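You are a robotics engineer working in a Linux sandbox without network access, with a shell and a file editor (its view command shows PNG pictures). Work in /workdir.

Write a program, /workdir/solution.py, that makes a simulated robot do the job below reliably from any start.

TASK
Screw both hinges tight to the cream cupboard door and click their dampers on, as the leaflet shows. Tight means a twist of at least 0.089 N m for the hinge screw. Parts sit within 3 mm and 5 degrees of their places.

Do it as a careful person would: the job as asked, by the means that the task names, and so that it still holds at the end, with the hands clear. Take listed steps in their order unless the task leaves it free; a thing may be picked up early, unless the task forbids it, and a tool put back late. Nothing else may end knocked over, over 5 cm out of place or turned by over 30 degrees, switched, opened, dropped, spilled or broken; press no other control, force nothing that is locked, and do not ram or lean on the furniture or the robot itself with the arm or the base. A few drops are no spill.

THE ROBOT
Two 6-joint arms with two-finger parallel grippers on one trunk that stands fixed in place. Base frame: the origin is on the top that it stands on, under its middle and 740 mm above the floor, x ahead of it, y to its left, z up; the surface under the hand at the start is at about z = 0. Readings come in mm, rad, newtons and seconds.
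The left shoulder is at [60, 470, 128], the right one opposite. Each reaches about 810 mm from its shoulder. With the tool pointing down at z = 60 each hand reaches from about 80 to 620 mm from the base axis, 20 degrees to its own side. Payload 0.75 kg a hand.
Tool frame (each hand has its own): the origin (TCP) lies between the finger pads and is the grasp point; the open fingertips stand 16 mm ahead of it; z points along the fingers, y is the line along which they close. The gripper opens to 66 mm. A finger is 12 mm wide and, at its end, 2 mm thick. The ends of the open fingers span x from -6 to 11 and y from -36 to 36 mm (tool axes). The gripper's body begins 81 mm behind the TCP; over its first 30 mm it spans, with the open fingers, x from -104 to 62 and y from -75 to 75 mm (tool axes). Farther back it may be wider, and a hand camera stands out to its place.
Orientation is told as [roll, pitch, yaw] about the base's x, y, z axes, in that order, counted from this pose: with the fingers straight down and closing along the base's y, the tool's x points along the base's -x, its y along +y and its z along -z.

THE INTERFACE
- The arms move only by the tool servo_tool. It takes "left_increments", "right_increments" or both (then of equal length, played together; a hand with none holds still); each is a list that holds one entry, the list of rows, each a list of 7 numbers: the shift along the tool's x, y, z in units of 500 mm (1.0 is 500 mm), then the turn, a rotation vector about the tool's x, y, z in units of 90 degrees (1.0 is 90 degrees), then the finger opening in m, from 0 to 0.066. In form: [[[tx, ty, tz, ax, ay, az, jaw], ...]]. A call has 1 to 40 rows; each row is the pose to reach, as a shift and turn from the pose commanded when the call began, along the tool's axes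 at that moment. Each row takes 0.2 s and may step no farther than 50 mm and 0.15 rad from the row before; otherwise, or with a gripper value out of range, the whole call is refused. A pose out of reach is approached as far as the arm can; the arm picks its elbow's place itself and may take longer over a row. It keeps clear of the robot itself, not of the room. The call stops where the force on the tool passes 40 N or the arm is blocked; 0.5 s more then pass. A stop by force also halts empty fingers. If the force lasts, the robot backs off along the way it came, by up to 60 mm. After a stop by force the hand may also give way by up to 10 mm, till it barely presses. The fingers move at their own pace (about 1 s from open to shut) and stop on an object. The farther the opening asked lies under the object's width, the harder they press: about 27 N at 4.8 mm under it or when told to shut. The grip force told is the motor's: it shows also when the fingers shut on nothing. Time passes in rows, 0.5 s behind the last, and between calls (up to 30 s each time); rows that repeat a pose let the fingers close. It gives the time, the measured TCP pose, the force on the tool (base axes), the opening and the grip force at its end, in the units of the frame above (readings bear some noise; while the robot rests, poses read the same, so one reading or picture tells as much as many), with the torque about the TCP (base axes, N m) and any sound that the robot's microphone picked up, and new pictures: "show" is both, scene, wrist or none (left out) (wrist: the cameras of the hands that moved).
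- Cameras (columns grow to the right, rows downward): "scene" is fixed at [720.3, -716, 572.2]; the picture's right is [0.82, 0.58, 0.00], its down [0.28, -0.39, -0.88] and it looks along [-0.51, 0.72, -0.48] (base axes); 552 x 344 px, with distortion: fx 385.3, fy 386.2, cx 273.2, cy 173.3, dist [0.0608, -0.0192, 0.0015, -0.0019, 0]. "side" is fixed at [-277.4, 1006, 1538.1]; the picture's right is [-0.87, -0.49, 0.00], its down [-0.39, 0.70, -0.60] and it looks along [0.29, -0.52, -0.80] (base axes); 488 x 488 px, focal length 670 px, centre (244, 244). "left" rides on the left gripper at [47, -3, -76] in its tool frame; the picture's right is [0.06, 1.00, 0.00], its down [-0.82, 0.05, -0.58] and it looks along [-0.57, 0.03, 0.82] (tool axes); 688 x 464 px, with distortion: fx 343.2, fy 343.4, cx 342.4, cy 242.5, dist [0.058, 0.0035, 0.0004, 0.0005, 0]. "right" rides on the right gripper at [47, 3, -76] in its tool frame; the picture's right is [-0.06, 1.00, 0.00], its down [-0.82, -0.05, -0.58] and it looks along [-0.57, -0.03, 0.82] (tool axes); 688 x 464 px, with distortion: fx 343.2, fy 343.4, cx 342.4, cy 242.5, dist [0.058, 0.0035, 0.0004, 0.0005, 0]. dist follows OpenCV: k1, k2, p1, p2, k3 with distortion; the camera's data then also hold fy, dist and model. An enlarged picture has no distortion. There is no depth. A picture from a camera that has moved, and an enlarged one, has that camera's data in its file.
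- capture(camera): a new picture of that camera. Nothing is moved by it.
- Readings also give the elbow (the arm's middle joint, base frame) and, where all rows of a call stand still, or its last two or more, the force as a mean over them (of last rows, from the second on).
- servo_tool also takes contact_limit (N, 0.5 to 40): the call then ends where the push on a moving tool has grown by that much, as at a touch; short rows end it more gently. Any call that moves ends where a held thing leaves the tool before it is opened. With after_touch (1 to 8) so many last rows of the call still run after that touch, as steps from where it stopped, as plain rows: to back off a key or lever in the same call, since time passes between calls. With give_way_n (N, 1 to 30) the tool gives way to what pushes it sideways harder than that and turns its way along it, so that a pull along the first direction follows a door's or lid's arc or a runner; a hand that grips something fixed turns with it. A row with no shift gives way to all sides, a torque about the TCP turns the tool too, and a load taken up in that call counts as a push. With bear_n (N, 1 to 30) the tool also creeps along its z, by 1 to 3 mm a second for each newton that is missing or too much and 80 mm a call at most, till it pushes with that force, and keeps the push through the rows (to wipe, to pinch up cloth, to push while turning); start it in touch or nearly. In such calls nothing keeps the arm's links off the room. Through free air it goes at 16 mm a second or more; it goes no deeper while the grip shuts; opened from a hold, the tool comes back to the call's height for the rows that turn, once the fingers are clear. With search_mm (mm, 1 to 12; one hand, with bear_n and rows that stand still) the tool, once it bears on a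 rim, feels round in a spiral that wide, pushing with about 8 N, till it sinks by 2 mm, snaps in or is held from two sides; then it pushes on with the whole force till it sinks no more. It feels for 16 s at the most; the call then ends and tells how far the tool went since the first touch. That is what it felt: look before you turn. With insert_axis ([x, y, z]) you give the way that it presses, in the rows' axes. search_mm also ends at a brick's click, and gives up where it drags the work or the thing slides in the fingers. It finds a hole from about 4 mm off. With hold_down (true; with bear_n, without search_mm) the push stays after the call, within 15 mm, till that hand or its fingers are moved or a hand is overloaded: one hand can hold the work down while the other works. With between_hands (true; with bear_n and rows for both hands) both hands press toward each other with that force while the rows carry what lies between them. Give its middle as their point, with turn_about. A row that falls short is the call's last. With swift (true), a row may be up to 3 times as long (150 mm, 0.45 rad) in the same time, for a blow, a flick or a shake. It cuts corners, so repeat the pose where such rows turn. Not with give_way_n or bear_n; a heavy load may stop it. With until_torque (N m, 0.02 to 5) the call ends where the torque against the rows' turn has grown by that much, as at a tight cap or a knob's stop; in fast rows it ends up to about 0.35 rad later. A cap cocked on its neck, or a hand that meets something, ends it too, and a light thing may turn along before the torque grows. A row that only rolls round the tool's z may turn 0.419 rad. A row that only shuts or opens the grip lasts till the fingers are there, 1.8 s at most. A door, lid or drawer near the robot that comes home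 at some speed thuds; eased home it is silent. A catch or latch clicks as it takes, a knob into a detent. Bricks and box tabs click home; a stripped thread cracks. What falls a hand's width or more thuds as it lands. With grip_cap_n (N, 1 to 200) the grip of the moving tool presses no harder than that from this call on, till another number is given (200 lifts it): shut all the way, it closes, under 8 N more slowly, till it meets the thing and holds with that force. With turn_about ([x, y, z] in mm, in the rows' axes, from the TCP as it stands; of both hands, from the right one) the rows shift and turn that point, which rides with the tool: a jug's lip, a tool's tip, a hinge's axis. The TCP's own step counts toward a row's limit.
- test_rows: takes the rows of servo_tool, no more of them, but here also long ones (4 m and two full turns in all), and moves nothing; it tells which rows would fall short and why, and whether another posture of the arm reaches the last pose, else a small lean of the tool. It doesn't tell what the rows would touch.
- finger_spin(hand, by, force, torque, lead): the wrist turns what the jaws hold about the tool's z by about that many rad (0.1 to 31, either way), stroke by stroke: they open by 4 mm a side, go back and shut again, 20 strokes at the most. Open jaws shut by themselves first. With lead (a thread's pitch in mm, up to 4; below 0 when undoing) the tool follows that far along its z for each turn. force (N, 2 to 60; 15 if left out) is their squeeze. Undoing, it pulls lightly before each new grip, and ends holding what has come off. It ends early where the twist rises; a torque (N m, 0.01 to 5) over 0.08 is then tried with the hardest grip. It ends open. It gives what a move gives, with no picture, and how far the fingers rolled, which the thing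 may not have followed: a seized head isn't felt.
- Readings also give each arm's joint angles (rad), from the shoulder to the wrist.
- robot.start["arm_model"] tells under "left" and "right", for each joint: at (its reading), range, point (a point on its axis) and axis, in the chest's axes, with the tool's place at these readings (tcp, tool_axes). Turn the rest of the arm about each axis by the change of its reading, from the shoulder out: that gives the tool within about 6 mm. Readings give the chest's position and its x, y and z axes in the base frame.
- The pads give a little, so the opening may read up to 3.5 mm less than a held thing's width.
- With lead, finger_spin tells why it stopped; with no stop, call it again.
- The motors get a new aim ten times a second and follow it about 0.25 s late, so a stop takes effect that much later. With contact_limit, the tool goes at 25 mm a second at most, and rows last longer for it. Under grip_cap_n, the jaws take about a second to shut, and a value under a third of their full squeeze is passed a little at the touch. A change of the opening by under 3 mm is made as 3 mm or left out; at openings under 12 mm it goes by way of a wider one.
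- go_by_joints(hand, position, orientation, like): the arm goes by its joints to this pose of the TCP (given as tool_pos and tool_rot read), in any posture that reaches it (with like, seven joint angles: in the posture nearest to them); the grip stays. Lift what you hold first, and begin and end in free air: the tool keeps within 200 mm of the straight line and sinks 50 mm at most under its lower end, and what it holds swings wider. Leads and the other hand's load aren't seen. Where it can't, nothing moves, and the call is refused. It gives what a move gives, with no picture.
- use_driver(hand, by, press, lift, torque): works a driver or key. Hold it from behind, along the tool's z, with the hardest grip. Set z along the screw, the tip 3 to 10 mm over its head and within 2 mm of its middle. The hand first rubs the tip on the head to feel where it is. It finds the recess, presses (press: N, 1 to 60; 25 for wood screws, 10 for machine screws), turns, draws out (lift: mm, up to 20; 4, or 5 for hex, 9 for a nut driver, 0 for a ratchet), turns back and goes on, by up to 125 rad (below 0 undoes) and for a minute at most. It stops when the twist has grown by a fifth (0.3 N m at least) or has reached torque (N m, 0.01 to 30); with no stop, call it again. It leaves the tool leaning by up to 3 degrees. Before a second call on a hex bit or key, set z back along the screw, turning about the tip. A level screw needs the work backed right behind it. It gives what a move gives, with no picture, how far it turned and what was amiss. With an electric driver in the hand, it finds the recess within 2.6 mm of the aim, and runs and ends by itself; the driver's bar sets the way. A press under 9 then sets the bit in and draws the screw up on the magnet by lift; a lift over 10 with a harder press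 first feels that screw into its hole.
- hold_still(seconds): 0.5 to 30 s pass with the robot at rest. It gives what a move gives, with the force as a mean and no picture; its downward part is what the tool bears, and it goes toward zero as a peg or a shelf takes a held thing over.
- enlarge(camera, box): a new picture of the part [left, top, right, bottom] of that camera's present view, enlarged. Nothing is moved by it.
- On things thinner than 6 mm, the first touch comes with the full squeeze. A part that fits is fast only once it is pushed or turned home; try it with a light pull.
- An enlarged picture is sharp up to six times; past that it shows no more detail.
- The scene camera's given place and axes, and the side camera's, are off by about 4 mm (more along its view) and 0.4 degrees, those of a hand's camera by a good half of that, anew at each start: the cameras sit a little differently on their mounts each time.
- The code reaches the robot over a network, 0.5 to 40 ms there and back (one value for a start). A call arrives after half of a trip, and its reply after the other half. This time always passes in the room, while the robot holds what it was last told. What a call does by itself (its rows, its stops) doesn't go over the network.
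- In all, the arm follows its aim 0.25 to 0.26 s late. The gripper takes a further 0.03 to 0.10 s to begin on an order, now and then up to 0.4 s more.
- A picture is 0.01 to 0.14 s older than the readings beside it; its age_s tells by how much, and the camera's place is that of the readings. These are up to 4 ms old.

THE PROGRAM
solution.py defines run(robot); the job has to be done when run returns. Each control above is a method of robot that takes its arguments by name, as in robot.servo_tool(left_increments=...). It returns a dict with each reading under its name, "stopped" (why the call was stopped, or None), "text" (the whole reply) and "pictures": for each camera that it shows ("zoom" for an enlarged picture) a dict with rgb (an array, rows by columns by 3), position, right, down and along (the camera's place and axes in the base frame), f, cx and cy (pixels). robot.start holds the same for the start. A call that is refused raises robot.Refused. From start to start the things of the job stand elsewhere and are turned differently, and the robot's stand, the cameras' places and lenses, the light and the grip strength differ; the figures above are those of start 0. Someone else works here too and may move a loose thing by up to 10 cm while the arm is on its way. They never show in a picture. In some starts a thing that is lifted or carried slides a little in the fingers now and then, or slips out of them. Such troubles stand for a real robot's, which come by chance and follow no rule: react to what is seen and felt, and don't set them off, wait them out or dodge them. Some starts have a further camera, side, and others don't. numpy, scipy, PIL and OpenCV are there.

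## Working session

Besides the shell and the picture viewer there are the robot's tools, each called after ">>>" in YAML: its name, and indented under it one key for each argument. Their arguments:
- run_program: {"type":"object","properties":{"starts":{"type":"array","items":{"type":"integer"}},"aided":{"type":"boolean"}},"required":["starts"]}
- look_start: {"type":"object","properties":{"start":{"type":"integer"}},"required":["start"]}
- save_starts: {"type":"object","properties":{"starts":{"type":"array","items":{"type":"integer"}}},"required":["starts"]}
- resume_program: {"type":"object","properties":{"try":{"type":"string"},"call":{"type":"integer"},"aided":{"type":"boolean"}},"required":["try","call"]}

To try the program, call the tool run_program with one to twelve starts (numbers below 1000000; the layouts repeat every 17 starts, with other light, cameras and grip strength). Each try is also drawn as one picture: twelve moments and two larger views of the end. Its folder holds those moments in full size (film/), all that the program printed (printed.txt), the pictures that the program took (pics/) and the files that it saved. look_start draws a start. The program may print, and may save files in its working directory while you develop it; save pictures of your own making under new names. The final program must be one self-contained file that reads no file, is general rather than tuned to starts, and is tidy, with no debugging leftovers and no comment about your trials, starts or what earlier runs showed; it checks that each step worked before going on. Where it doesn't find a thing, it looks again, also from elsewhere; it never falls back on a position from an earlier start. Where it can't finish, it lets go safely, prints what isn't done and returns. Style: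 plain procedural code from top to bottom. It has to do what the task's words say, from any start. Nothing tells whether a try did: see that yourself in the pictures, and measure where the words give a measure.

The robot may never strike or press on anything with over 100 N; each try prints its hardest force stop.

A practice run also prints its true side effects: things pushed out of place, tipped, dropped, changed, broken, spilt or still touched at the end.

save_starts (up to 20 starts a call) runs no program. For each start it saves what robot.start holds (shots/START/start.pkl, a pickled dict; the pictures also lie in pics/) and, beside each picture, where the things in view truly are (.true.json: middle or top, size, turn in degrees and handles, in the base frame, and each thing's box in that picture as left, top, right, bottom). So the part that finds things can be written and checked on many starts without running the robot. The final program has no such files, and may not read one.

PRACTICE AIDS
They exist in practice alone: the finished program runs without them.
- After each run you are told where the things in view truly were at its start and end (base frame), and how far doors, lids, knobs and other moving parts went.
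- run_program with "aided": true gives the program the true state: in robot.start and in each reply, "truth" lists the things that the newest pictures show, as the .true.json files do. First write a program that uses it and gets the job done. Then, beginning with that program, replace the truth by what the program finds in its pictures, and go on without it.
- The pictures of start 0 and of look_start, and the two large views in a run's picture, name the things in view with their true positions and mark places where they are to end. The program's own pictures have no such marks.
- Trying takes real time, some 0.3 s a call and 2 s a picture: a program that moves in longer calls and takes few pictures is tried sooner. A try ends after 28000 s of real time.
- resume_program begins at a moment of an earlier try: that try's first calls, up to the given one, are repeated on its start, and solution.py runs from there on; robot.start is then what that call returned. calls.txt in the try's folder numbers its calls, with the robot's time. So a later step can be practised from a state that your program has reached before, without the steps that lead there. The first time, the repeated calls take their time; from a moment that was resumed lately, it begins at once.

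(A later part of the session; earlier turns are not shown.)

```bash
cd /workdir; cat src/z_run.py; cat src/h_handle.py
```

```text
# ---------------------------------------------------------------- the job

HINGE_SLOTS = [pose(bore + UP * 2.8) for bore in BORES[::-1]]
SCREWS_ON_HINGE = [pose(place + UP * SEATED) for place in SCREW_PLACES]
DAMPER_ON_HINGE = pose([SOCKET, 0, 10.8])


def without(slots, others):
    return [slot for slot in slots if not any(slot is other for other in others)]


def screw_is_in(robot, job, slot):
    """Whether a screw's head shows over the hole of a slot, at any height."""
    arm = min(job['arms'].values(), key=lambda arm: (arm['load'] is not None, norm(shoulder_of(arm) - slot[:3, 3])))
    set_calibration(arm, arm['fit'])
    park(robot, job, arm['other'])
    for q, _ in watch_posts(job, arm, slot[:3, 3], (160, 280), (0.5, 1.0))[:3]:
        frames = [shifted(slot, -UP * depth) for depth in np.arange(0, SEATED, 2)]
        if travel(robot, job, arm, q) and match(zoom(robot, arm, slot[:3, 3], 22), head_model, frames, 3, 0.3, [1, 1, 1, 0.1, 0.1, 0.1]) is not None:
            return True
    return False


def fasten(robot, job, slots):
    """Stands a screw in each slot and drives them all; one that falls out is stood up again. Gives the slots that aren't done."""
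    empty = slots
    for _ in range(3):
        empty = install(robot, job, SCREW, empty, start_screw)
        if not without(slots, empty):
            break
        slots = drive_screws(robot, job, without(slots, empty)) + empty
        if not slots or job['arms']['right']['load']:
            break
        for slot in without(slots, empty):
            if not screw_is_in(robot, job, slot):
                empty = empty + [slot]
                survey_again(robot, job, disc(slot[:3, 3], 130))
    return slots


def assemble(robot, job):
    """Takes the leaflet's steps in their order. Gives a list of what isn't done."""
    if not get_ready(robot, job):
        return ['anything, as the door was not found']
    hinges = without(HINGE_SLOTS, install(robot, job, HINGE, HINGE_SLOTS, fit_hinge))
    loose = fasten(robot, job, [hinge @ place for hinge in hinges for place in SCREWS_ON_HINGE])
    dampers = [hinge @ DAMPER_ON_HINGE for hinge in hinges]
    if not job['arms']['right']['load']:
        dampers = install(robot, job, DAMPER, dampers, click_damper_on)
    missing = len(HINGE_SLOTS) - len(hinges)
    counts = {'hinges to set in': missing, 'screws to tighten': len(loose) + 2 * missing, 'dampers to click on': len(dampers) + missing,
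              'drivers to put back': int(job['home'] is not None)}
    return [f'{count} {what}' for what, count in counts.items() if count]


def run(robot):
    job = new_job(robot)
    undone = assemble(robot, job)
    left, right = job['arms'].values()
    if park(robot, job, right):
        travel(robot, job, left, lookout(left, 1.0))
    print('Not done: ' + ', '.join(undone) if undone else 'Both hinges are screwed tight and both dampers are on.')
# ---------------------------------------------------------------- choosing grips

APPROACH = 40.0         # the height over a grip from which a hand looks at it


def crowding(job, arm, tool, jaw):
    """How awkward this pose is for the hand, by its joints and the things about; infinite if it can't be taken."""
    q, raised = joints_for(arm, tool), joints_for(arm, shifted(tool, UP * APPROACH))
    if not (within_range(q, 0.09) and within_range(raised, 0.06)) or abs(q - raised).max() > 0.6:
        return np.inf
    hand = dict(arm, jaw=jaw, load=None)
    points = body_points(hand, q)
    finger_ends = norm(points - tool[:3, 3], axis=1) < jaw / 2 + 25
    depths = job['heights'][cell_of(points)] - points[:, 2]
    room = elbow_room(hand, q, points, shoulder_of(arm['other'])[None])
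    if (depths[~finger_ends].max() > -3 or np.any(room + TIGHT < 0)
            or np.any(points[:, 2] < np.maximum(job['tall'], FLOOR)[cell_of(points)] - 3)):
        return np.inf
    near_misses = np.clip(job['padded'][cell_of(points)] + 6 - points[:, 2], 0, 10)[~finger_ends]
    limits = np.r_[q - LOWEST, HIGHEST - q, abs(q[4]) - 0.2]
    return (0.01 * np.maximum(depths[finger_ends], 0).sum() + 0.02 * near_misses.sum() + 20 * np.maximum(0.3 - limits, 0).sum()
            + 0.4 * max(4 - room[0], 0) + 0.3 * abs(q[3]) + sum(6 * np.exp(-(norm(q - failure) / 0.25) ** 2) for failure in arm['failures']))


def best_place(job, arm, kind, grip, slot):
    """The cost and pose of the easiest way in which the arm can set a part into a slot with this grip."""
    ways = [(np.inf, None)]
    for place in (slot @ pose(rotation=about_z(angle)) for angle in kind['turns']):
        eye = apply(place @ grip, arm['mount'][:3, 3]) + UP * kind['lead_in']
        if kind is not SCREW or eye[2] > slot[2, 3] + 18 and in_sight(job, eye, apply(slot, SCREW_HOLE)):
            toward_other = direction((eye - place[:3, 3])[:2]) @ direction((shoulder_of(arm['other']) - place[:3, 3])[:2])
            ways.append((crowding(job, arm, place @ grip, kind['opening']) + (kind is SCREW) * 10 * max(toward_other - 0.7, 0), place))
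    return min(ways, key=lambda way: way[0])


def list_ways(job, kind, slots):
    """For each arm and grip that can fill one of the slots, the earlier the better: cost, arm, grip and slot."""
    ways = []
    for arm, (rank, grip) in itertools.product(job['arms'].values(), enumerate(kind['grips'])):
        costs = [best_place(job, arm, kind, grip, slot)[0] + 0.7 * rank + 10 * order for order, slot in enumerate(slots)]
        if min(costs) < np.inf:
            ways.append((min(costs), arm, grip, int(np.argmin(costs))))
    return ways


def direct_way(job, kind, frame, ways):
    """The cheapest of the ways for a part that lies at this pose."""
    ways = [(cost + crowding(job, arm, frame @ grip, kind['opening']), arm, grip, slot) for cost, arm, grip, slot in ways]
    return min([(np.inf, None, None, None)] + ways, key=lambda way: way[0])


def relay_way(job, kind, frame, takers, ways):
    """Cost, arm, grip and a free spot where one of the takers can lay the part down so that it can be fitted from there."""
    free = job['bench'] & (widened(job['occupied'] | ~job['bench'], 18 + kind['size'] / 10) == 0)
    cells, best = CELLS[free], (np.inf, None, None, None)
    nearness = np.exp(-norm(cells - middle_of(kind, frame), axis=1) / (3 * kind['size'] + 60))
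    found = 0
    for place in job['random'].choice(cells, 1500, p=nearness / nearness.sum()) if len(cells) and takers else []:
        spot = resting(place, job['random'].uniform(-np.pi, np.pi), kind['rests'][0])
        if not free[cell_of(apply(spot, kind['hull']))].all():
            continue
        cost = direct_way(job, kind, spot, ways)[0] + norm((spot - frame)[:3, 3]) / 100 + FLOOR[cell_of(place)] / 9
        for first_cost, arm, grip in takers if cost < np.inf else []:
            total = cost + first_cost + crowding(job, arm, spot @ grip, kind['opening'])
            best = min(best, (total, arm, grip, spot), key=lambda way: way[0])
        found += cost < np.inf and best[0] < np.inf
        if found > 40:
            break
    return best


def skewed(frame, grip, angle):
    """A grip on a lying part, turned about the vertical. The fingers turn the part into line as they shut."""
    return inverse(frame) @ swivelled(pose(), apply(frame @ grip, [0, 0, 13]), about_z(angle)) @ frame @ grip


def choose_way(job, kind, frame, ways):
    """The arm and grip for a loose part, and the slot that it goes to; no slot if it has to be laid down first."""
    cost, arm, grip, index = direct_way(job, kind, frame, ways)
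    if cost < min([way[0] for way in ways] + [np.inf]) + 6:
        return arm, grip, index
    holds = [(0.3 * rank + 8 * abs(skew), skewed(frame, hold, skew + reverse))
             for rank, hold in enumerate(kind['grips']) for skew in (0, 0.55, -0.55) for reverse in (0, np.pi)]
    takers = [(crowding(job, taker, frame @ hold, kind['opening']) + cost, taker, hold) for taker in job['arms'].values() for cost, hold in holds]
    relay = relay_way(job, kind, frame, sorted((taker for taker in takers if taker[0] < np.inf), key=lambda taker: taker[0])[:8], ways)
    return (arm, grip, index) if cost <= relay[0] + 1 else (relay[1], relay[2], None)


# ---------------------------------------------------------------- picking up and laying down


def holding(arm):
    return arm['load'] is not None and abs(arm['width'] - arm['load']['width']) < 1.5 + 0.08 * arm['load']['width']


def load_now(arm):
    return tool_now(arm) @ arm['held']


def find_load(picture, arm, model):
    """Measures in a picture of the hand's own camera how the load sits in the fingers. False if it doesn't show."""
    kind, frame = arm['load'], load_now(arm)
    if kind is SCREW and picture is not None:
        picture = roughened(picture, frame[:3, 3])
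    found = match(picture, model, [frame @ slip for slip in kind['slips']], 6, 0.5 * kind['grain'], kind['slack'], tool_now(arm)[:3, :3])
    if found is not None:
        arm['held'] = inverse(tool_now(arm)) @ (aligned(found[:3, 3], found[:3, 2], frame) if kind is SCREW else found)
    return found is not None


def check_grip(robot, arm):
    kind = arm['load']
    return holding(arm) and find_load(zoom(robot, arm, middle_of(kind, load_now(arm)), 0.55 * kind['size'] + 4), arm, kind['model'])


def let_go(robot, arm, height=APPROACH):
    """Opens the fingers without a jerk and takes the hand up and away."""
    opening, arm['load'], arm['weight'] = arm['load']['opening'], None, 0.0
    relax(robot, arm)
    set_jaw(robot, arm, opening)
    rise(robot, arm, height, 8)
    set_jaw(robot, arm, 66)


def approach(robot, job, arm, kind, frame, grip):
    """Takes the open hand over a part that was seen at this pose. Gives its pose as seen from there, or None."""
    arm['jaw'] = 66.0
    set_calibration(arm, arm['fit'])
    if not travel(robot, job, arm, joints_for(arm, shifted(frame @ grip, UP * APPROACH))):
        return None
    middle = middle_of(kind, frame)
    frames = [swivelled(pose(), middle, about_z(step * 6 * kind['grain'] / kind['size'])) @ frame for step in range(-4, 5)]
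    return match(zoom(robot, arm, middle, 0.55 * kind['size'] + 12), kind['model'], frames, 12, 0.7 * kind['grain'], lying_spread(kind), lying=True)


def pick(robot, job, arm, kind, frame, grip):
    """Takes up the part under the hand. False if the grip fails."""
    arm['jaw'], above = kind['opening'], 6 + kind['lead_in'] / 2
    plunge = hover(robot, arm, shifted(frame @ grip, UP * above), [0, 0, 12], 0.4 + kind['accuracy'], above + kind['touch'])
    arm['load'], arm['held'], arm['heard'] = kind, inverse(grip), ''
    if plunge and play(robot, arm, plunge):
        set_jaw(robot, arm, 0)
    if not holding(arm):
        let_go(robot, arm)
        return False
    mark(job, kind, frame, False)
    rise(robot, arm, 28, 6)
    check_grip(robot, arm)
    return True


def carry(robot, job, arm, place):
    """Takes the load to a pose and measures its grip there."""
    return holding(arm) and travel(robot, job, arm, joints_for(arm, place @ inverse(arm['held']))) and check_grip(robot, arm)


def lay_down(robot, job, arm, ways):
    """Lays the load on a free spot from which it can be fitted. Gives its pose there, or None if it was lost."""
    kind, spot = arm['load'], None
    for _ in range(4):
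        if holding(arm):
            spot = relay_way(job, kind, load_now(arm), [(0, arm, inverse(arm['held']))], ways)[3]
        if spot is not None and holding(arm):
            carry(robot, job, arm, shifted(spot, UP * 25))
            if norm(gap(spot, load_now(arm))[:2]) < 20 + 0.2 * kind['size']:
                break
        spot = None
    if holding(arm):
        if spot is None or not within_range(joints_for(arm, spot @ inverse(arm['held'])), 0.0):
            points = body_points(arm, arm['q'])
            spot = shifted(load_now(arm), -UP * (points[:, 2] - np.maximum(FLOOR, job['tall'])[cell_of(points)]).min())
        slide(robot, arm, shifted(spot @ inverse(arm['held']), -UP * 2.5), 6)
    placed = holding(arm)
    let_go(robot, arm, APPROACH if placed else 5)
    if placed:
        mark(job, kind, spot, True)
    return spot if placed else None


# ---------------------------------------------------------------- fitting parts

FINGERTIPS = np.array([2.0, 0.0, 16.0])
SCREW_HOLE = np.array([0, 0, -9.8])         # the hole in the flange, from under the head of a screw that stands in it


def line_up(robot, arm, place, depth):
    """Holds the load's nose right over where it is at this place. Gives the aims that take it that much deeper, or None."""
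    kind = arm['load']
    goal = shifted(place, UP * kind['lead_in']) @ inverse(arm['held'])
    return hover(robot, arm, goal, apply(arm['held'], kind['nose']), kind['accuracy'], kind['lead_in'] + depth)


def nose_miss(arm, place):
    return apply(load_now(arm), arm['load']['nose']) - apply(place, arm['load']['nose'])


def press_till_snap(robot, arm, point, forces):
    """Pushes a point of the tool down harder and harder till something is heard to snap in."""
    aim = arm['aim']
    for force in forces:
        if 'snap' in arm['heard'] or not play(robot, arm, [aim + strain(arm, arm['q'], -UP * f, point) for f in (force - 2, force, force)]):
            break
    return 'snap' in arm['heard']


def bring_over(robot, job, arm, slot):
    """Carries the load to a little over a slot. Gives the pose that it is to take there, or None."""
    cost, place = best_place(job, arm, arm['load'], inverse(arm['held']), slot)
    return place if cost < np.inf and carry(robot, job, arm, shifted(place, UP * (16 + arm['load']['lead_in']))) else None


def set_in(robot, job, arm, slot, forces):
    """Lowers the load into a slot, a little off the middle if it stays out. The fingers stay shut."""
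    kind = arm['load']
    for offset in probes(1.3):
        for _ in range(3):
            if crowding(job, arm, slot @ inverse(arm['held']), kind['opening']) == np.inf:
                return False
            plunge, before = line_up(robot, arm, shifted(slot, offset), 3.5), nose_miss(arm, slot)
            if not plunge or not check_grip(robot, arm):
                return False
            if norm(nose_miss(arm, slot) - before) < 2 * kind['accuracy']:
                break
        play(robot, arm, plunge)
        if press_till_snap(robot, arm, apply(arm['held'], kind['nose']), forces) or holding(arm) and nose_miss(arm, slot)[2] < 2.8:
            return True
        rise(robot, arm, kind['lead_in'], 5)
        if not check_grip(robot, arm):
            return False
    return False


def seen_near(robot, arm, kind, slot):
    """The pose of a part at or near its slot, as the hand over it sees it, or None."""
    picture = zoom(robot, arm, middle_of(kind, slot), 0.55 * kind['size'] + 10)
    return match(picture, kind['model'], [slot], 6, 0.6 * kind['grain'], [2, 2, 2, 0.06, 0.06, 0.06])


def is_in(frame, slot):
    return frame is not None and norm(gap(slot, frame)[:3]) < 3 and norm(gap(slot, frame)[3:]) < 0.07


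def fit_hinge(robot, job, arm, slot):
    """Sets the held hinge into its bore and lets go. True if it then lies flat in it."""
    if bring_over(robot, job, arm, slot) is None or not set_in(robot, job, arm, slot, []):
        return False
    let_go(robot, arm)
    return is_in(seen_near(robot, arm, HINGE, slot), slot)


def post_watcher(robot, job, watcher, target, first_eye):
    """Takes a hand to where its camera sees a target from low down, across the line of sight of a first eye."""
    first = heading(target - first_eye)
    set_calibration(watcher, watcher['fit'])
    posts = watch_posts(job, watcher, target, (160, 280), (0.7, 1.2), first + np.outer([-1, 1], np.arange(0.7, 2.5, 0.1)).ravel())
    posts.sort(key=lambda post: 0.02 * effort(watcher, post[0]) + 0.5 * abs(post[1][2]) - abs(np.sin(heading(post[1]) - first)))
    return any(travel(robot, job, watcher, q) for q, _ in posts[:4])


def sight_screw(robot, arm, hole):
    """Measures the held screw against its hole in the pictures of both hands. Gives the hand that fails to show them, or None."""
    watcher = arm['other']
    own, side = (zoom(robot, viewer, hole[:3, 3] + UP * 9, 19) for viewer in (arm, watcher))
    if not register(own, arm, screw_hole_model, hole, 4, 0.3) or not find_load(own, arm, screw_model):
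        return arm
    if not register(side, watcher, screw_hole_model, hole, 4, 0.3):
        return watcher
    frame, side = load_now(arm), without_fingers(roughened(side, hole[:3, 3]), arm)
    frames = [swivelled(frame, [0, 0, -8], about_y(pitch)) for pitch in np.arange(-6, 7) * 0.08]
    again = match(side, shank_model, frames, 6, 0.3, [1, 1, 1, 0.05, 0.05, 0.05])
    if again is None:
        return watcher
    arm['held'] = inverse(tool_now(arm)) @ placed_by_two_views(side, again, own, frame, -SCREW_LENGTH)
    return None


def push_screw_in(robot, job, arm, place):
    """Lines the held screw up with its hole and pushes it in. False if the hand has to go about it in another way."""
    hole, blind, misses = pose(apply(place, SCREW_HOLE)), arm['other'], 0
    for attempt in range(10):
        if misses > 2 or not holding(arm) or crowding(job, arm, place @ inverse(arm['held']), SCREW['opening']) == np.inf:
            break
        if blind is arm['other'] and not post_watcher(robot, job, blind, hole[:3, 3], camera_now(arm)[:3, 3]):
            break
        plunge = line_up(robot, arm, place, 3)
        if not plunge:
            break
        blind = sight_screw(robot, arm, hole)
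        misses += blind is not None
        if blind is None and norm(nose_miss(arm, place)[:2]) < 0.45 + 0.05 * attempt and load_now(arm)[2, 2] > np.cos(0.1):
            play(robot, arm, plunge)
            if holding(arm) and find_load(zoom(robot, arm, place[:3, 3], 15), arm, started_model):
                miss = gap(load_now(arm), place)
                if miss[2] < 1.4 and norm(miss[:2]) < 2:
                    return True
            rise(robot, arm, SCREW['lead_in'] + 3, 5)
            check_grip(robot, arm)
    rise(robot, arm, 12, 5)
    return False


def start_screw(robot, job, arm, slot):
    """Stands the held screw in its hole while the other hand watches, and lets go. True if it stays standing."""
    for _ in range(3):
        place = bring_over(robot, job, arm, slot) if park(robot, job, arm['other']) else None
        if place is None:
            break
        if push_screw_in(robot, job, arm, place):
            let_go(robot, arm)
            picture = zoom(robot, arm['other'], slot[:3, 3], 15)
            frame = match(picture and roughened(picture, slot[:3, 3]), started_model, [slot], 3, 0.3, [1, 1, 1, 0.1, 0.1, 0.1])
            return frame is not None and frame[2, 2] > np.cos(0.2)
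        arm['failures'].append(joints_for(arm, place @ inverse(arm['held'])))
    return False


def click_damper_on(robot, job, arm, slot):
    """Presses the held damper onto its hinge, with the fingertips if the grip can't push hard enough. True if it snaps in."""
    arm['heard'] = ''
    if bring_over(robot, job, arm, slot) is None or not set_in(robot, job, arm, slot, (6, 10, 14, 18)):
        return False
    grip = slot @ inverse(arm['held'])
    let_go(robot, arm)
    if 'snap' not in arm['heard'] and is_in(seen_near(robot, arm, DAMPER, slot), slot):
        set_jaw(robot, arm, 10)
        on_top = pose(apply(slot, UP * DAMPER_TOP), grip[:3, :3]) @ pose(-FINGERTIPS)
        plunge = hover(robot, arm, shifted(on_top, UP * 8), FINGERTIPS, 1.0, 9)
        if plunge and play(robot, arm, plunge):
            press_till_snap(robot, arm, FINGERTIPS, (8, 14, 20, 25, 30))
        rise(robot, arm, APPROACH, 8)
        set_jaw(robot, arm, 66)
    return 'snap' in arm['heard'] and is_in(seen_near(robot, arm, DAMPER, slot), slot)


def find_again(robot, job, kind, place):
    """The pose of a part that was last known to be near this place. Without it, the map is renewed round the place."""
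    frame = inspect(robot, job, kind, place, 16 + 0.4 * kind['size'])
    if frame is None:
        survey_again(robot, job, disc(place, 130 + kind['size'] / 2))
    return frame


def install(robot, job, kind, slots, fit):
    """Fills the slots with loose parts of a kind. Gives the slots that stay empty."""
    slots, frame = list(slots), None
    job['tried'][:] = False
    for _ in range(7 * len(slots) + 6):
        frame = find_part(robot, job, kind) if slots and frame is None else frame
        if frame is None:
            break
        ways = list_ways(job, kind, slots)
        arm, grip, index = choose_way(job, kind, frame, ways)
        if arm is None:
            frame = None
            continue
        park(robot, job, arm['other'])
        seen = approach(robot, job, arm, kind, frame, grip)
        if seen is not None and crowding(job, arm, seen @ grip, kind['opening']) == np.inf:
            frame = seen
        elif seen is None or not pick(robot, job, arm, kind, seen, grip):
            arm['failures'].append(joints_for(arm, frame @ grip))
            frame = find_again(robot, job, kind, middle_of(kind, frame))
        elif index is not None and fit(robot, job, arm, slots[index]):
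            mark_fitted(job, kind, slots.pop(index))
            frame = None
        else:
            frame = lay_down(robot, job, arm, ways) if arm['load'] else None
            if frame is None:
                frame = find_again(robot, job, kind, middle_of(kind, load_now(arm)))
    return slots
```

```bash
cd /workdir; cat src/a_geometry.py src/b_motion.py
```

```text
"""Fits two cup hinges to the cupboard door, screws them tight and clicks their dampers on.

Lengths are in mm and angles in rad. Poses are 4 x 4 matrices in the work frame: its origin
lies on the table under the middle of the door, x points away from the robot and z up.
"""
import itertools

import cv2
import numpy as np
from scipy import ndimage
from scipy.optimize import least_squares
from scipy.spatial.distance import cdist
from scipy.spatial.transform import Rotation

# ---------------------------------------------------------------- geometry

UP = np.array([0.0, 0.0, 1.0])
DOWN = np.diag([-1.0, 1.0, -1.0])
inverse = np.linalg.inv
norm = np.linalg.norm


def turn(vector):
    return cv2.Rodrigues(np.array(vector, float))[0]


def turn_vector(rotation):
    return Rotation.from_matrix(rotation).as_rotvec()


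def about_y(angle):
    c, s = np.cos(angle), np.sin(angle)
    return np.array([[c, 0, s], [0, 1, 0], [-s, 0, c]])


def about_z(angle):
    c, s = np.cos(angle), np.sin(angle)
    return np.array([[c, -s, 0], [s, c, 0], [0, 0, 1]])


def pose(position=(0, 0, 0), rotation=np.eye(3)):
    matrix = np.eye(4)
    matrix[:3, :3] = rotation
    matrix[:3, 3] = position
    return matrix


def apply(frame, points):
    return np.asarray(points, float) @ frame[:3, :3].T + frame[:3, 3]


def shifted(frame, shift):
    return pose(frame[:3, 3] + shift, frame[:3, :3])


def nudged(frame, change):
    """The frame moved by a shift and turned by a rotation vector about its own origin."""
    return pose(frame[:3, 3] + change[:3], turn(change[3:]) @ frame[:3, :3])


def gap(goal, frame):
    """The change that nudges the frame onto the goal."""
    return np.r_[goal[:3, 3] - frame[:3, 3], turn_vector(goal[:3, :3] @ frame[:3, :3].T)]


def direction(vector):
    return vector / norm(vector)


def aligned(origin, axis, like):
    """The pose at an origin whose z runs along an axis, and whose y is nearest to that of another pose."""
    z = direction(axis)
    x = direction(np.cross(like[:3, 1], z))
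    return pose(origin, np.column_stack([x, np.cross(z, x), z]))


def swivelled(frame, pivot, rotation):
    """The frame turned about one of its points and its own axes."""
    return frame @ pose(pivot, rotation) @ pose(-np.array(pivot))


def wrap(angle):
    return (angle + np.pi) % (2 * np.pi) - np.pi


def heading(vector):
    return np.arctan2(vector[1], vector[0])


def level(angle):
    return np.array([np.cos(angle), np.sin(angle), 0.0])


def attitude(yaw, pitch=0.0, roll=0.0):
    """A tool rotation. At a positive pitch the fingers point back, toward the hand camera's side."""
    return about_z(yaw) @ about_y(pitch) @ turn([roll, 0, 0]) @ DOWN


def grid(xs, ys, zs):
    return np.stack(np.meshgrid(xs, ys, zs, indexing='ij'), -1).reshape(-1, 3).astype(float)


# ---------------------------------------------------------------- the arms' kinematics

SHOULDER = {'left': np.array([60.0, 470.0, 128.0]), 'right': np.array([60.0, -470.0, 128.0])}
UPPER_ARM = np.array([59.5, 0.0, 300.0])
FOREARM = 300.0
HAND = 199.8
LOWEST = np.array([-3.05, -1.81, 0.42, -3.05, -1.83, -3.05])
HIGHEST = np.array([3.05, 1.22, 3.1, 3.05, 2.19, 3.05])
MOUNT = {'left': pose([47, -2.8, -75.7], turn([-0.48984, -0.4622, 1.4595])),
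         'right': pose([47, 2.8, -75.7], turn([-0.46875, -0.4986, 1.5743]))}


def chain(side, q):
    """Elbow, wrist, tool pose and joint axes in the base frame, as the motors read them."""
    waist = about_z(q[0])
    forearm = waist @ about_y(q[1] + q[2])
    rolled = forearm @ about_z(q[3])
    hand = rolled @ about_y(q[4]) @ about_z(q[5])
    elbow = SHOULDER[side] + waist @ about_y(q[1]) @ UPPER_ARM
    wrist = elbow + FOREARM * forearm[:, 2]
    axes = np.array([UP, waist[:, 1], waist[:, 1], forearm[:, 2], rolled[:, 1], hand[:, 2]])
    return elbow, wrist, pose(wrist + HAND * hand[:, 2], hand), axes


def forward(side, q):
    return chain(side, q)[2]


def backward(side, tool, bent=1):
    """The elbow-up joint angles for a tool pose, with the wrist bent down (1) or up (-1).

    Beyond reach the arm comes out straight.
    """
    reach = tool[:3, 3] - HAND * tool[:3, 2] - SHOULDER[side]
    upper, span = norm(UPPER_ARM), norm(reach)
    kink = np.arctan2(UPPER_ARM[0], UPPER_ARM[2])
    bend = np.arccos(np.clip((span ** 2 - upper ** 2 - FOREARM ** 2) / (2 * upper * FOREARM), -1, 1))
    lift = np.arctan2(norm(reach[:2]), reach[2]) - np.arctan2(FOREARM * np.sin(bend), upper + FOREARM * np.cos(bend))
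    rest = (about_z(heading(reach)) @ about_y(lift + bend)).T @ tool[:3, :3]
    return np.array([heading(reach), lift - kink, bend + kink, heading(bent * rest[:, 2]),
                     bent * np.arccos(np.clip(rest[2, 2], -1, 1)), np.arctan2(bent * rest[2, 1], -bent * rest[2, 0])])


def loads(side, q):
    """The torque of the arm's own weight on each joint, roughly, in N m."""
    elbow, wrist, tool, axes = chain(side, q)
    masses = np.array([1.0, 0.9, 0.8])
    centres = np.array([(SHOULDER[side] + elbow) / 2, (elbow + wrist) / 2, apply(tool, [-10, 0, 80 - HAND])])
    pivots = np.array([SHOULDER[side], SHOULDER[side], elbow, wrist, wrist, wrist])
    carried = np.array([[1, 1, 1], [1, 1, 1], [0, 1, 1], [0, 0, 1], [0, 0, 1], [0, 0, 1]]) * masses
    levers = carried @ centres - carried.sum(1)[:, None] * pivots
    return 9.81e-3 * (axes[:, 1] * levers[:, 0] - axes[:, 0] * levers[:, 1])


def tool_at(arm, q):
    """Where the tool truly is when the motors read q."""
    return arm['base'] @ forward(arm['side'], q + arm['offset'])


def joints_for(arm, tool):
    """What the motors read when the tool truly is at this pose."""
    return backward(arm['side'], inverse(arm['base']) @ tool, arm['bent']) - arm['offset']


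def within_range(q, margin=0.05):
    return bool(np.all(q > LOWEST + margin) and np.all(q < HIGHEST - margin) and abs(q[4]) > 0.2 + margin)


def tool_now(arm):
    return tool_at(arm, arm['q'])


def camera_now(arm):
    return tool_now(arm) @ arm['mount']


# ---------------------------------------------------------------- moving an arm

SAG = np.array([0, -1.2, -9.5, 0, 0, 0]) * 1e-3
SAG_PER_LOAD = np.array([0, -2.6, 0, -17, -8, 0]) * 1e-3
FRICTION = np.array([4.5, 4.1, 7.0, 1.5, 1.0, 4.0]) * 1e-3
FRICTION_PER_LOAD = np.array([0, 1.13, 0, 0, 0, 0]) * 1e-3
COMPLIANCE = np.array([13.2, 3.0, 4.0, 13.6, 6.5, 80.0]) * 1e-3      # rad for each N m
STEP = np.array([1.6, 1.6, 2.5, 0.4, 0.4, 2.5]) * 1e-3      # the least that a joint can be moved by
DRIFT_LIMIT = np.array([8, 8, 6, 0.05, 0.05, 0.05])


def new_arms(reply):
    arms = {side: dict(side=side, base=np.eye(4), offset=np.zeros(6), mount=MOUNT[side], fit=np.zeros(18), views=[], creams=[],
                       drag=np.zeros((2, 6)), jaw=66.0, load=None, weight=0.0, heard='', failures=[]) for side in SHOULDER}
    arms['left']['other'], arms['right']['other'] = arms['right'], arms['left']
    take_readings(arms['left'], reply)
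    for arm in arms.values():
        lose_aim(arm)
    return arms


def take_readings(mover, reply):
    """Notes what both arms read, as the one that rests sags a little too."""
    mover['heard'] += str(reply.get('heard', ''))
    for arm in (mover, mover['other']):
        side = arm['side']
        rotation = Rotation.from_euler('xyz', reply[side + '_tool_rot']).as_matrix() @ DOWN
        arm['bent'] = 1 if reply[side + '_joint angles'][5] >= 0 else -1
        arm['q'] = backward(side, pose(reply[side + '_tool_pos'], rotation), arm['bent'])
        arm['width'] = float(reply[side + '_grip_width'])
        arm['reply'] = reply


def lag(arm, q, way):
    """How far the aim has to lead each joint that moves this way (-1, 0 or 1) against sag and friction."""
    weight = loads(arm['side'], q)
    learned = (arm['drag'][0] * (1 - way) + arm['drag'][1] * (1 + way)) / 2
    return (SAG + SAG_PER_LOAD * weight + (FRICTION + FRICTION_PER_LOAD * abs(weight)) * way + learned
            + strain(arm, q, UP * arm['weight']))


def strain(arm, q, force, point=(0, 0, 0)):
    """How far the aim has to lead the joints for a point of the tool to push with this force."""
    elbow, wrist, tool, axes = chain(arm['side'], q)
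    levers = apply(tool, point) - np.array([SHOULDER[arm['side']]] * 2 + [elbow] + [wrist] * 3)
    return COMPLIANCE * (axes * np.cross(levers / 1000, force)).sum(1)


def synchronise(robot, arm):
    """Gives the motors a known aim again after a call that changed it. For free air only."""
    aim = arm['q'] + lag(arm, arm['q'], np.zeros(6))
    tool = forward(arm['side'], aim)
    angles = Rotation.from_matrix(tool[:3, :3] @ DOWN).as_euler('xyz')
    try:
        reply = robot.go_by_joints(hand=arm['side'], position=tool[:3, 3].tolist(), orientation=angles.tolist(),
                                   like=list(arm['reply'][arm['side'] + '_joint angles']))
    except robot.Refused:
        return
    take_readings(arm, reply)
    arm['aim'], arm['synced'] = aim, not reply['stopped']


def lose_aim(arm):
    arm['aim'], arm['synced'] = arm['q'] + lag(arm, arm['q'], np.zeros(6)), False


def play(robot, arm, aims):
    """Sends the motors through these aims, one a row. False if the arm was stopped on its way."""
    side, steps, last = arm['side'], [], arm['aim']
    for aim in aims:
        change = gap(forward(side, aim), forward(side, last))
        count = int(max(norm(change[:3]) / 42, norm(change[3:]) / 0.13, abs(aim - last).max() / 0.13)) + 1
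        steps += [last + (aim - last) * (i + 1) / count for i in range(count)]
        last = aim
    while steps:
        origin, rows = inverse(forward(side, arm['aim'])), []
        while steps and len(rows) < 40 and (not rows or norm(rows[-1][3:6]) < 1.6):
            arm['aim'] = steps.pop(0)
            row = origin @ forward(side, arm['aim'])
            rows.append(np.r_[row[:3, 3] / 500, turn_vector(row[:3, :3]) / (np.pi / 2), arm['jaw'] / 1000].tolist())
        reply = robot.servo_tool(**{side + '_increments': [rows]})
        take_readings(arm, reply)
        if reply['stopped'] or any('out of reach' in key for key in reply):
            lose_aim(arm)
            if norm(arm['other']['aim'] - arm['other']['q'] - lag(arm['other'], arm['other']['q'], np.zeros(6))) > 0.04:
                lose_aim(arm['other'])
            return False
    return True


def leads(arm, start, path):
    """The aims that take the joints from start through a list of readings, ahead by their lag."""
    aims, way, last = [], np.zeros(6), start
    for i, q in enumerate(path):
        ahead = path[min(i + 1, len(path) - 1)] - last
        moving = abs(ahead) > STEP
        way, last = np.where(moving, np.sign(ahead), way), np.where(moving, q, last)
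        aims.append(q + lag(arm, q, way))
    return aims


def eased(count):
    """Fractions of a way that starts briskly and ends gently."""
    t = np.arange(1, count + 1) / count
    return 1 - (1 - t) ** 2 * (1 + t)


def swing(robot, arm, stops):
    """Turns the joints evenly through a list of readings, and learns their lag at its end anew."""
    path, last = [], arm['q']
    for q in stops:
        change = q - last
        length = norm(gap(forward(arm['side'], q), forward(arm['side'], last))[:3])
        path += [last + change * t for t in eased(int(max(abs(change).max() / 0.1, length / 32)) + 2)]
        last = q
    if not play(robot, arm, leads(arm, arm['q'], path)):
        return False
    miss = np.clip(last - arm['q'], -0.008, 0.008) * (abs(change) > 0.04)
    arm['drag'] += miss * np.array([np.where(change < 0, 0.4, 0.15), np.where(change > 0, 0.4, 0.15)])
    return True


def slide(robot, arm, goal, speed=12.0):
    """Moves the tool along a straight line, by about speed mm a row."""
    here = tool_now(arm)
    change = gap(goal, here)
    count = int(max(norm(change[:3]), norm(change[3:]) * 200) / speed) + 2
    path = [joints_for(arm, nudged(here, change * t)) for t in eased(count)]
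    return all(within_range(q, 0.0) for q in path) and play(robot, arm, leads(arm, arm['q'], path))


def rise(robot, arm, height, speed=12.0):
    return slide(robot, arm, shifted(tool_now(arm), UP * height), speed)


def stroke(arm, end, depth):
    """The aims that rise, swing a little aside and come straight down to a pose, and those that go on by a depth."""
    aside, height = np.cross(UP, level(arm['q'][0])), tool_now(arm)[2, 3] - end[2, 3]
    way = [(up, off) for up, off in ((3, 0), (10, 0), (16, 3)) if up > height]
    way += [(20, 7), (20, 3.5), (18, 0), (13.5, 0), (9, 0), (4.5, 0), (0, 0)]
    beyond = [(-down, 0) for down in np.linspace(0, depth, int(depth / 2.5) + 2)[1:]]
    path = [joints_for(arm, shifted(end, UP * up + aside * off)) for up, off in way + beyond]
    aims = leads(arm, arm['q'], path) if all(within_range(q, 0.0) for q in path) else []
    return aims[:len(way)], aims[len(way):]


def hover(robot, arm, goal, point, tolerance, depth):
    """Comes down on the goal again and again till a point of the tool is right over its place.

    The joints stick and slip on short ways, but end alike after like strokes.
    Gives the aims that go on down by the depth, or None if the arm can't get there.
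    """
    correction, hub = np.zeros(6), pose(point)
    for attempt, gain in enumerate((0.8, 0.6, 0.4, 0.3, 0.3, 0.3, 0.3, 0.3)):
        approach, plunge = stroke(arm, nudged(goal @ hub, correction) @ inverse(hub), depth)
        if not approach or not play(robot, arm, approach):
            return None
        miss = gap(goal @ hub, tool_now(arm) @ hub)
        if norm(miss[:2]) < tolerance * (1 + 0.15 * attempt) and abs(miss[2]) < tolerance + 1:
            break
        correction = np.clip(correction + miss * gain, -DRIFT_LIMIT, DRIFT_LIMIT)
    return plunge


def relax(robot, arm):
    """Stops pressing, and stays in place."""
    return play(robot, arm, [arm['q'] + lag(arm, arm['q'], np.zeros(6))] * 2)


def set_jaw(robot, arm, width):
    """Opens or shuts the fingers and waits till they rest."""
    arm['jaw'] = float(width)
    for _ in range(4):
        before = arm['width']
        play(robot, arm, [arm['aim']] * 3)
        if abs(arm['width'] - width) < 1.0 or abs(arm['width'] - before) < 0.4:
            break
```

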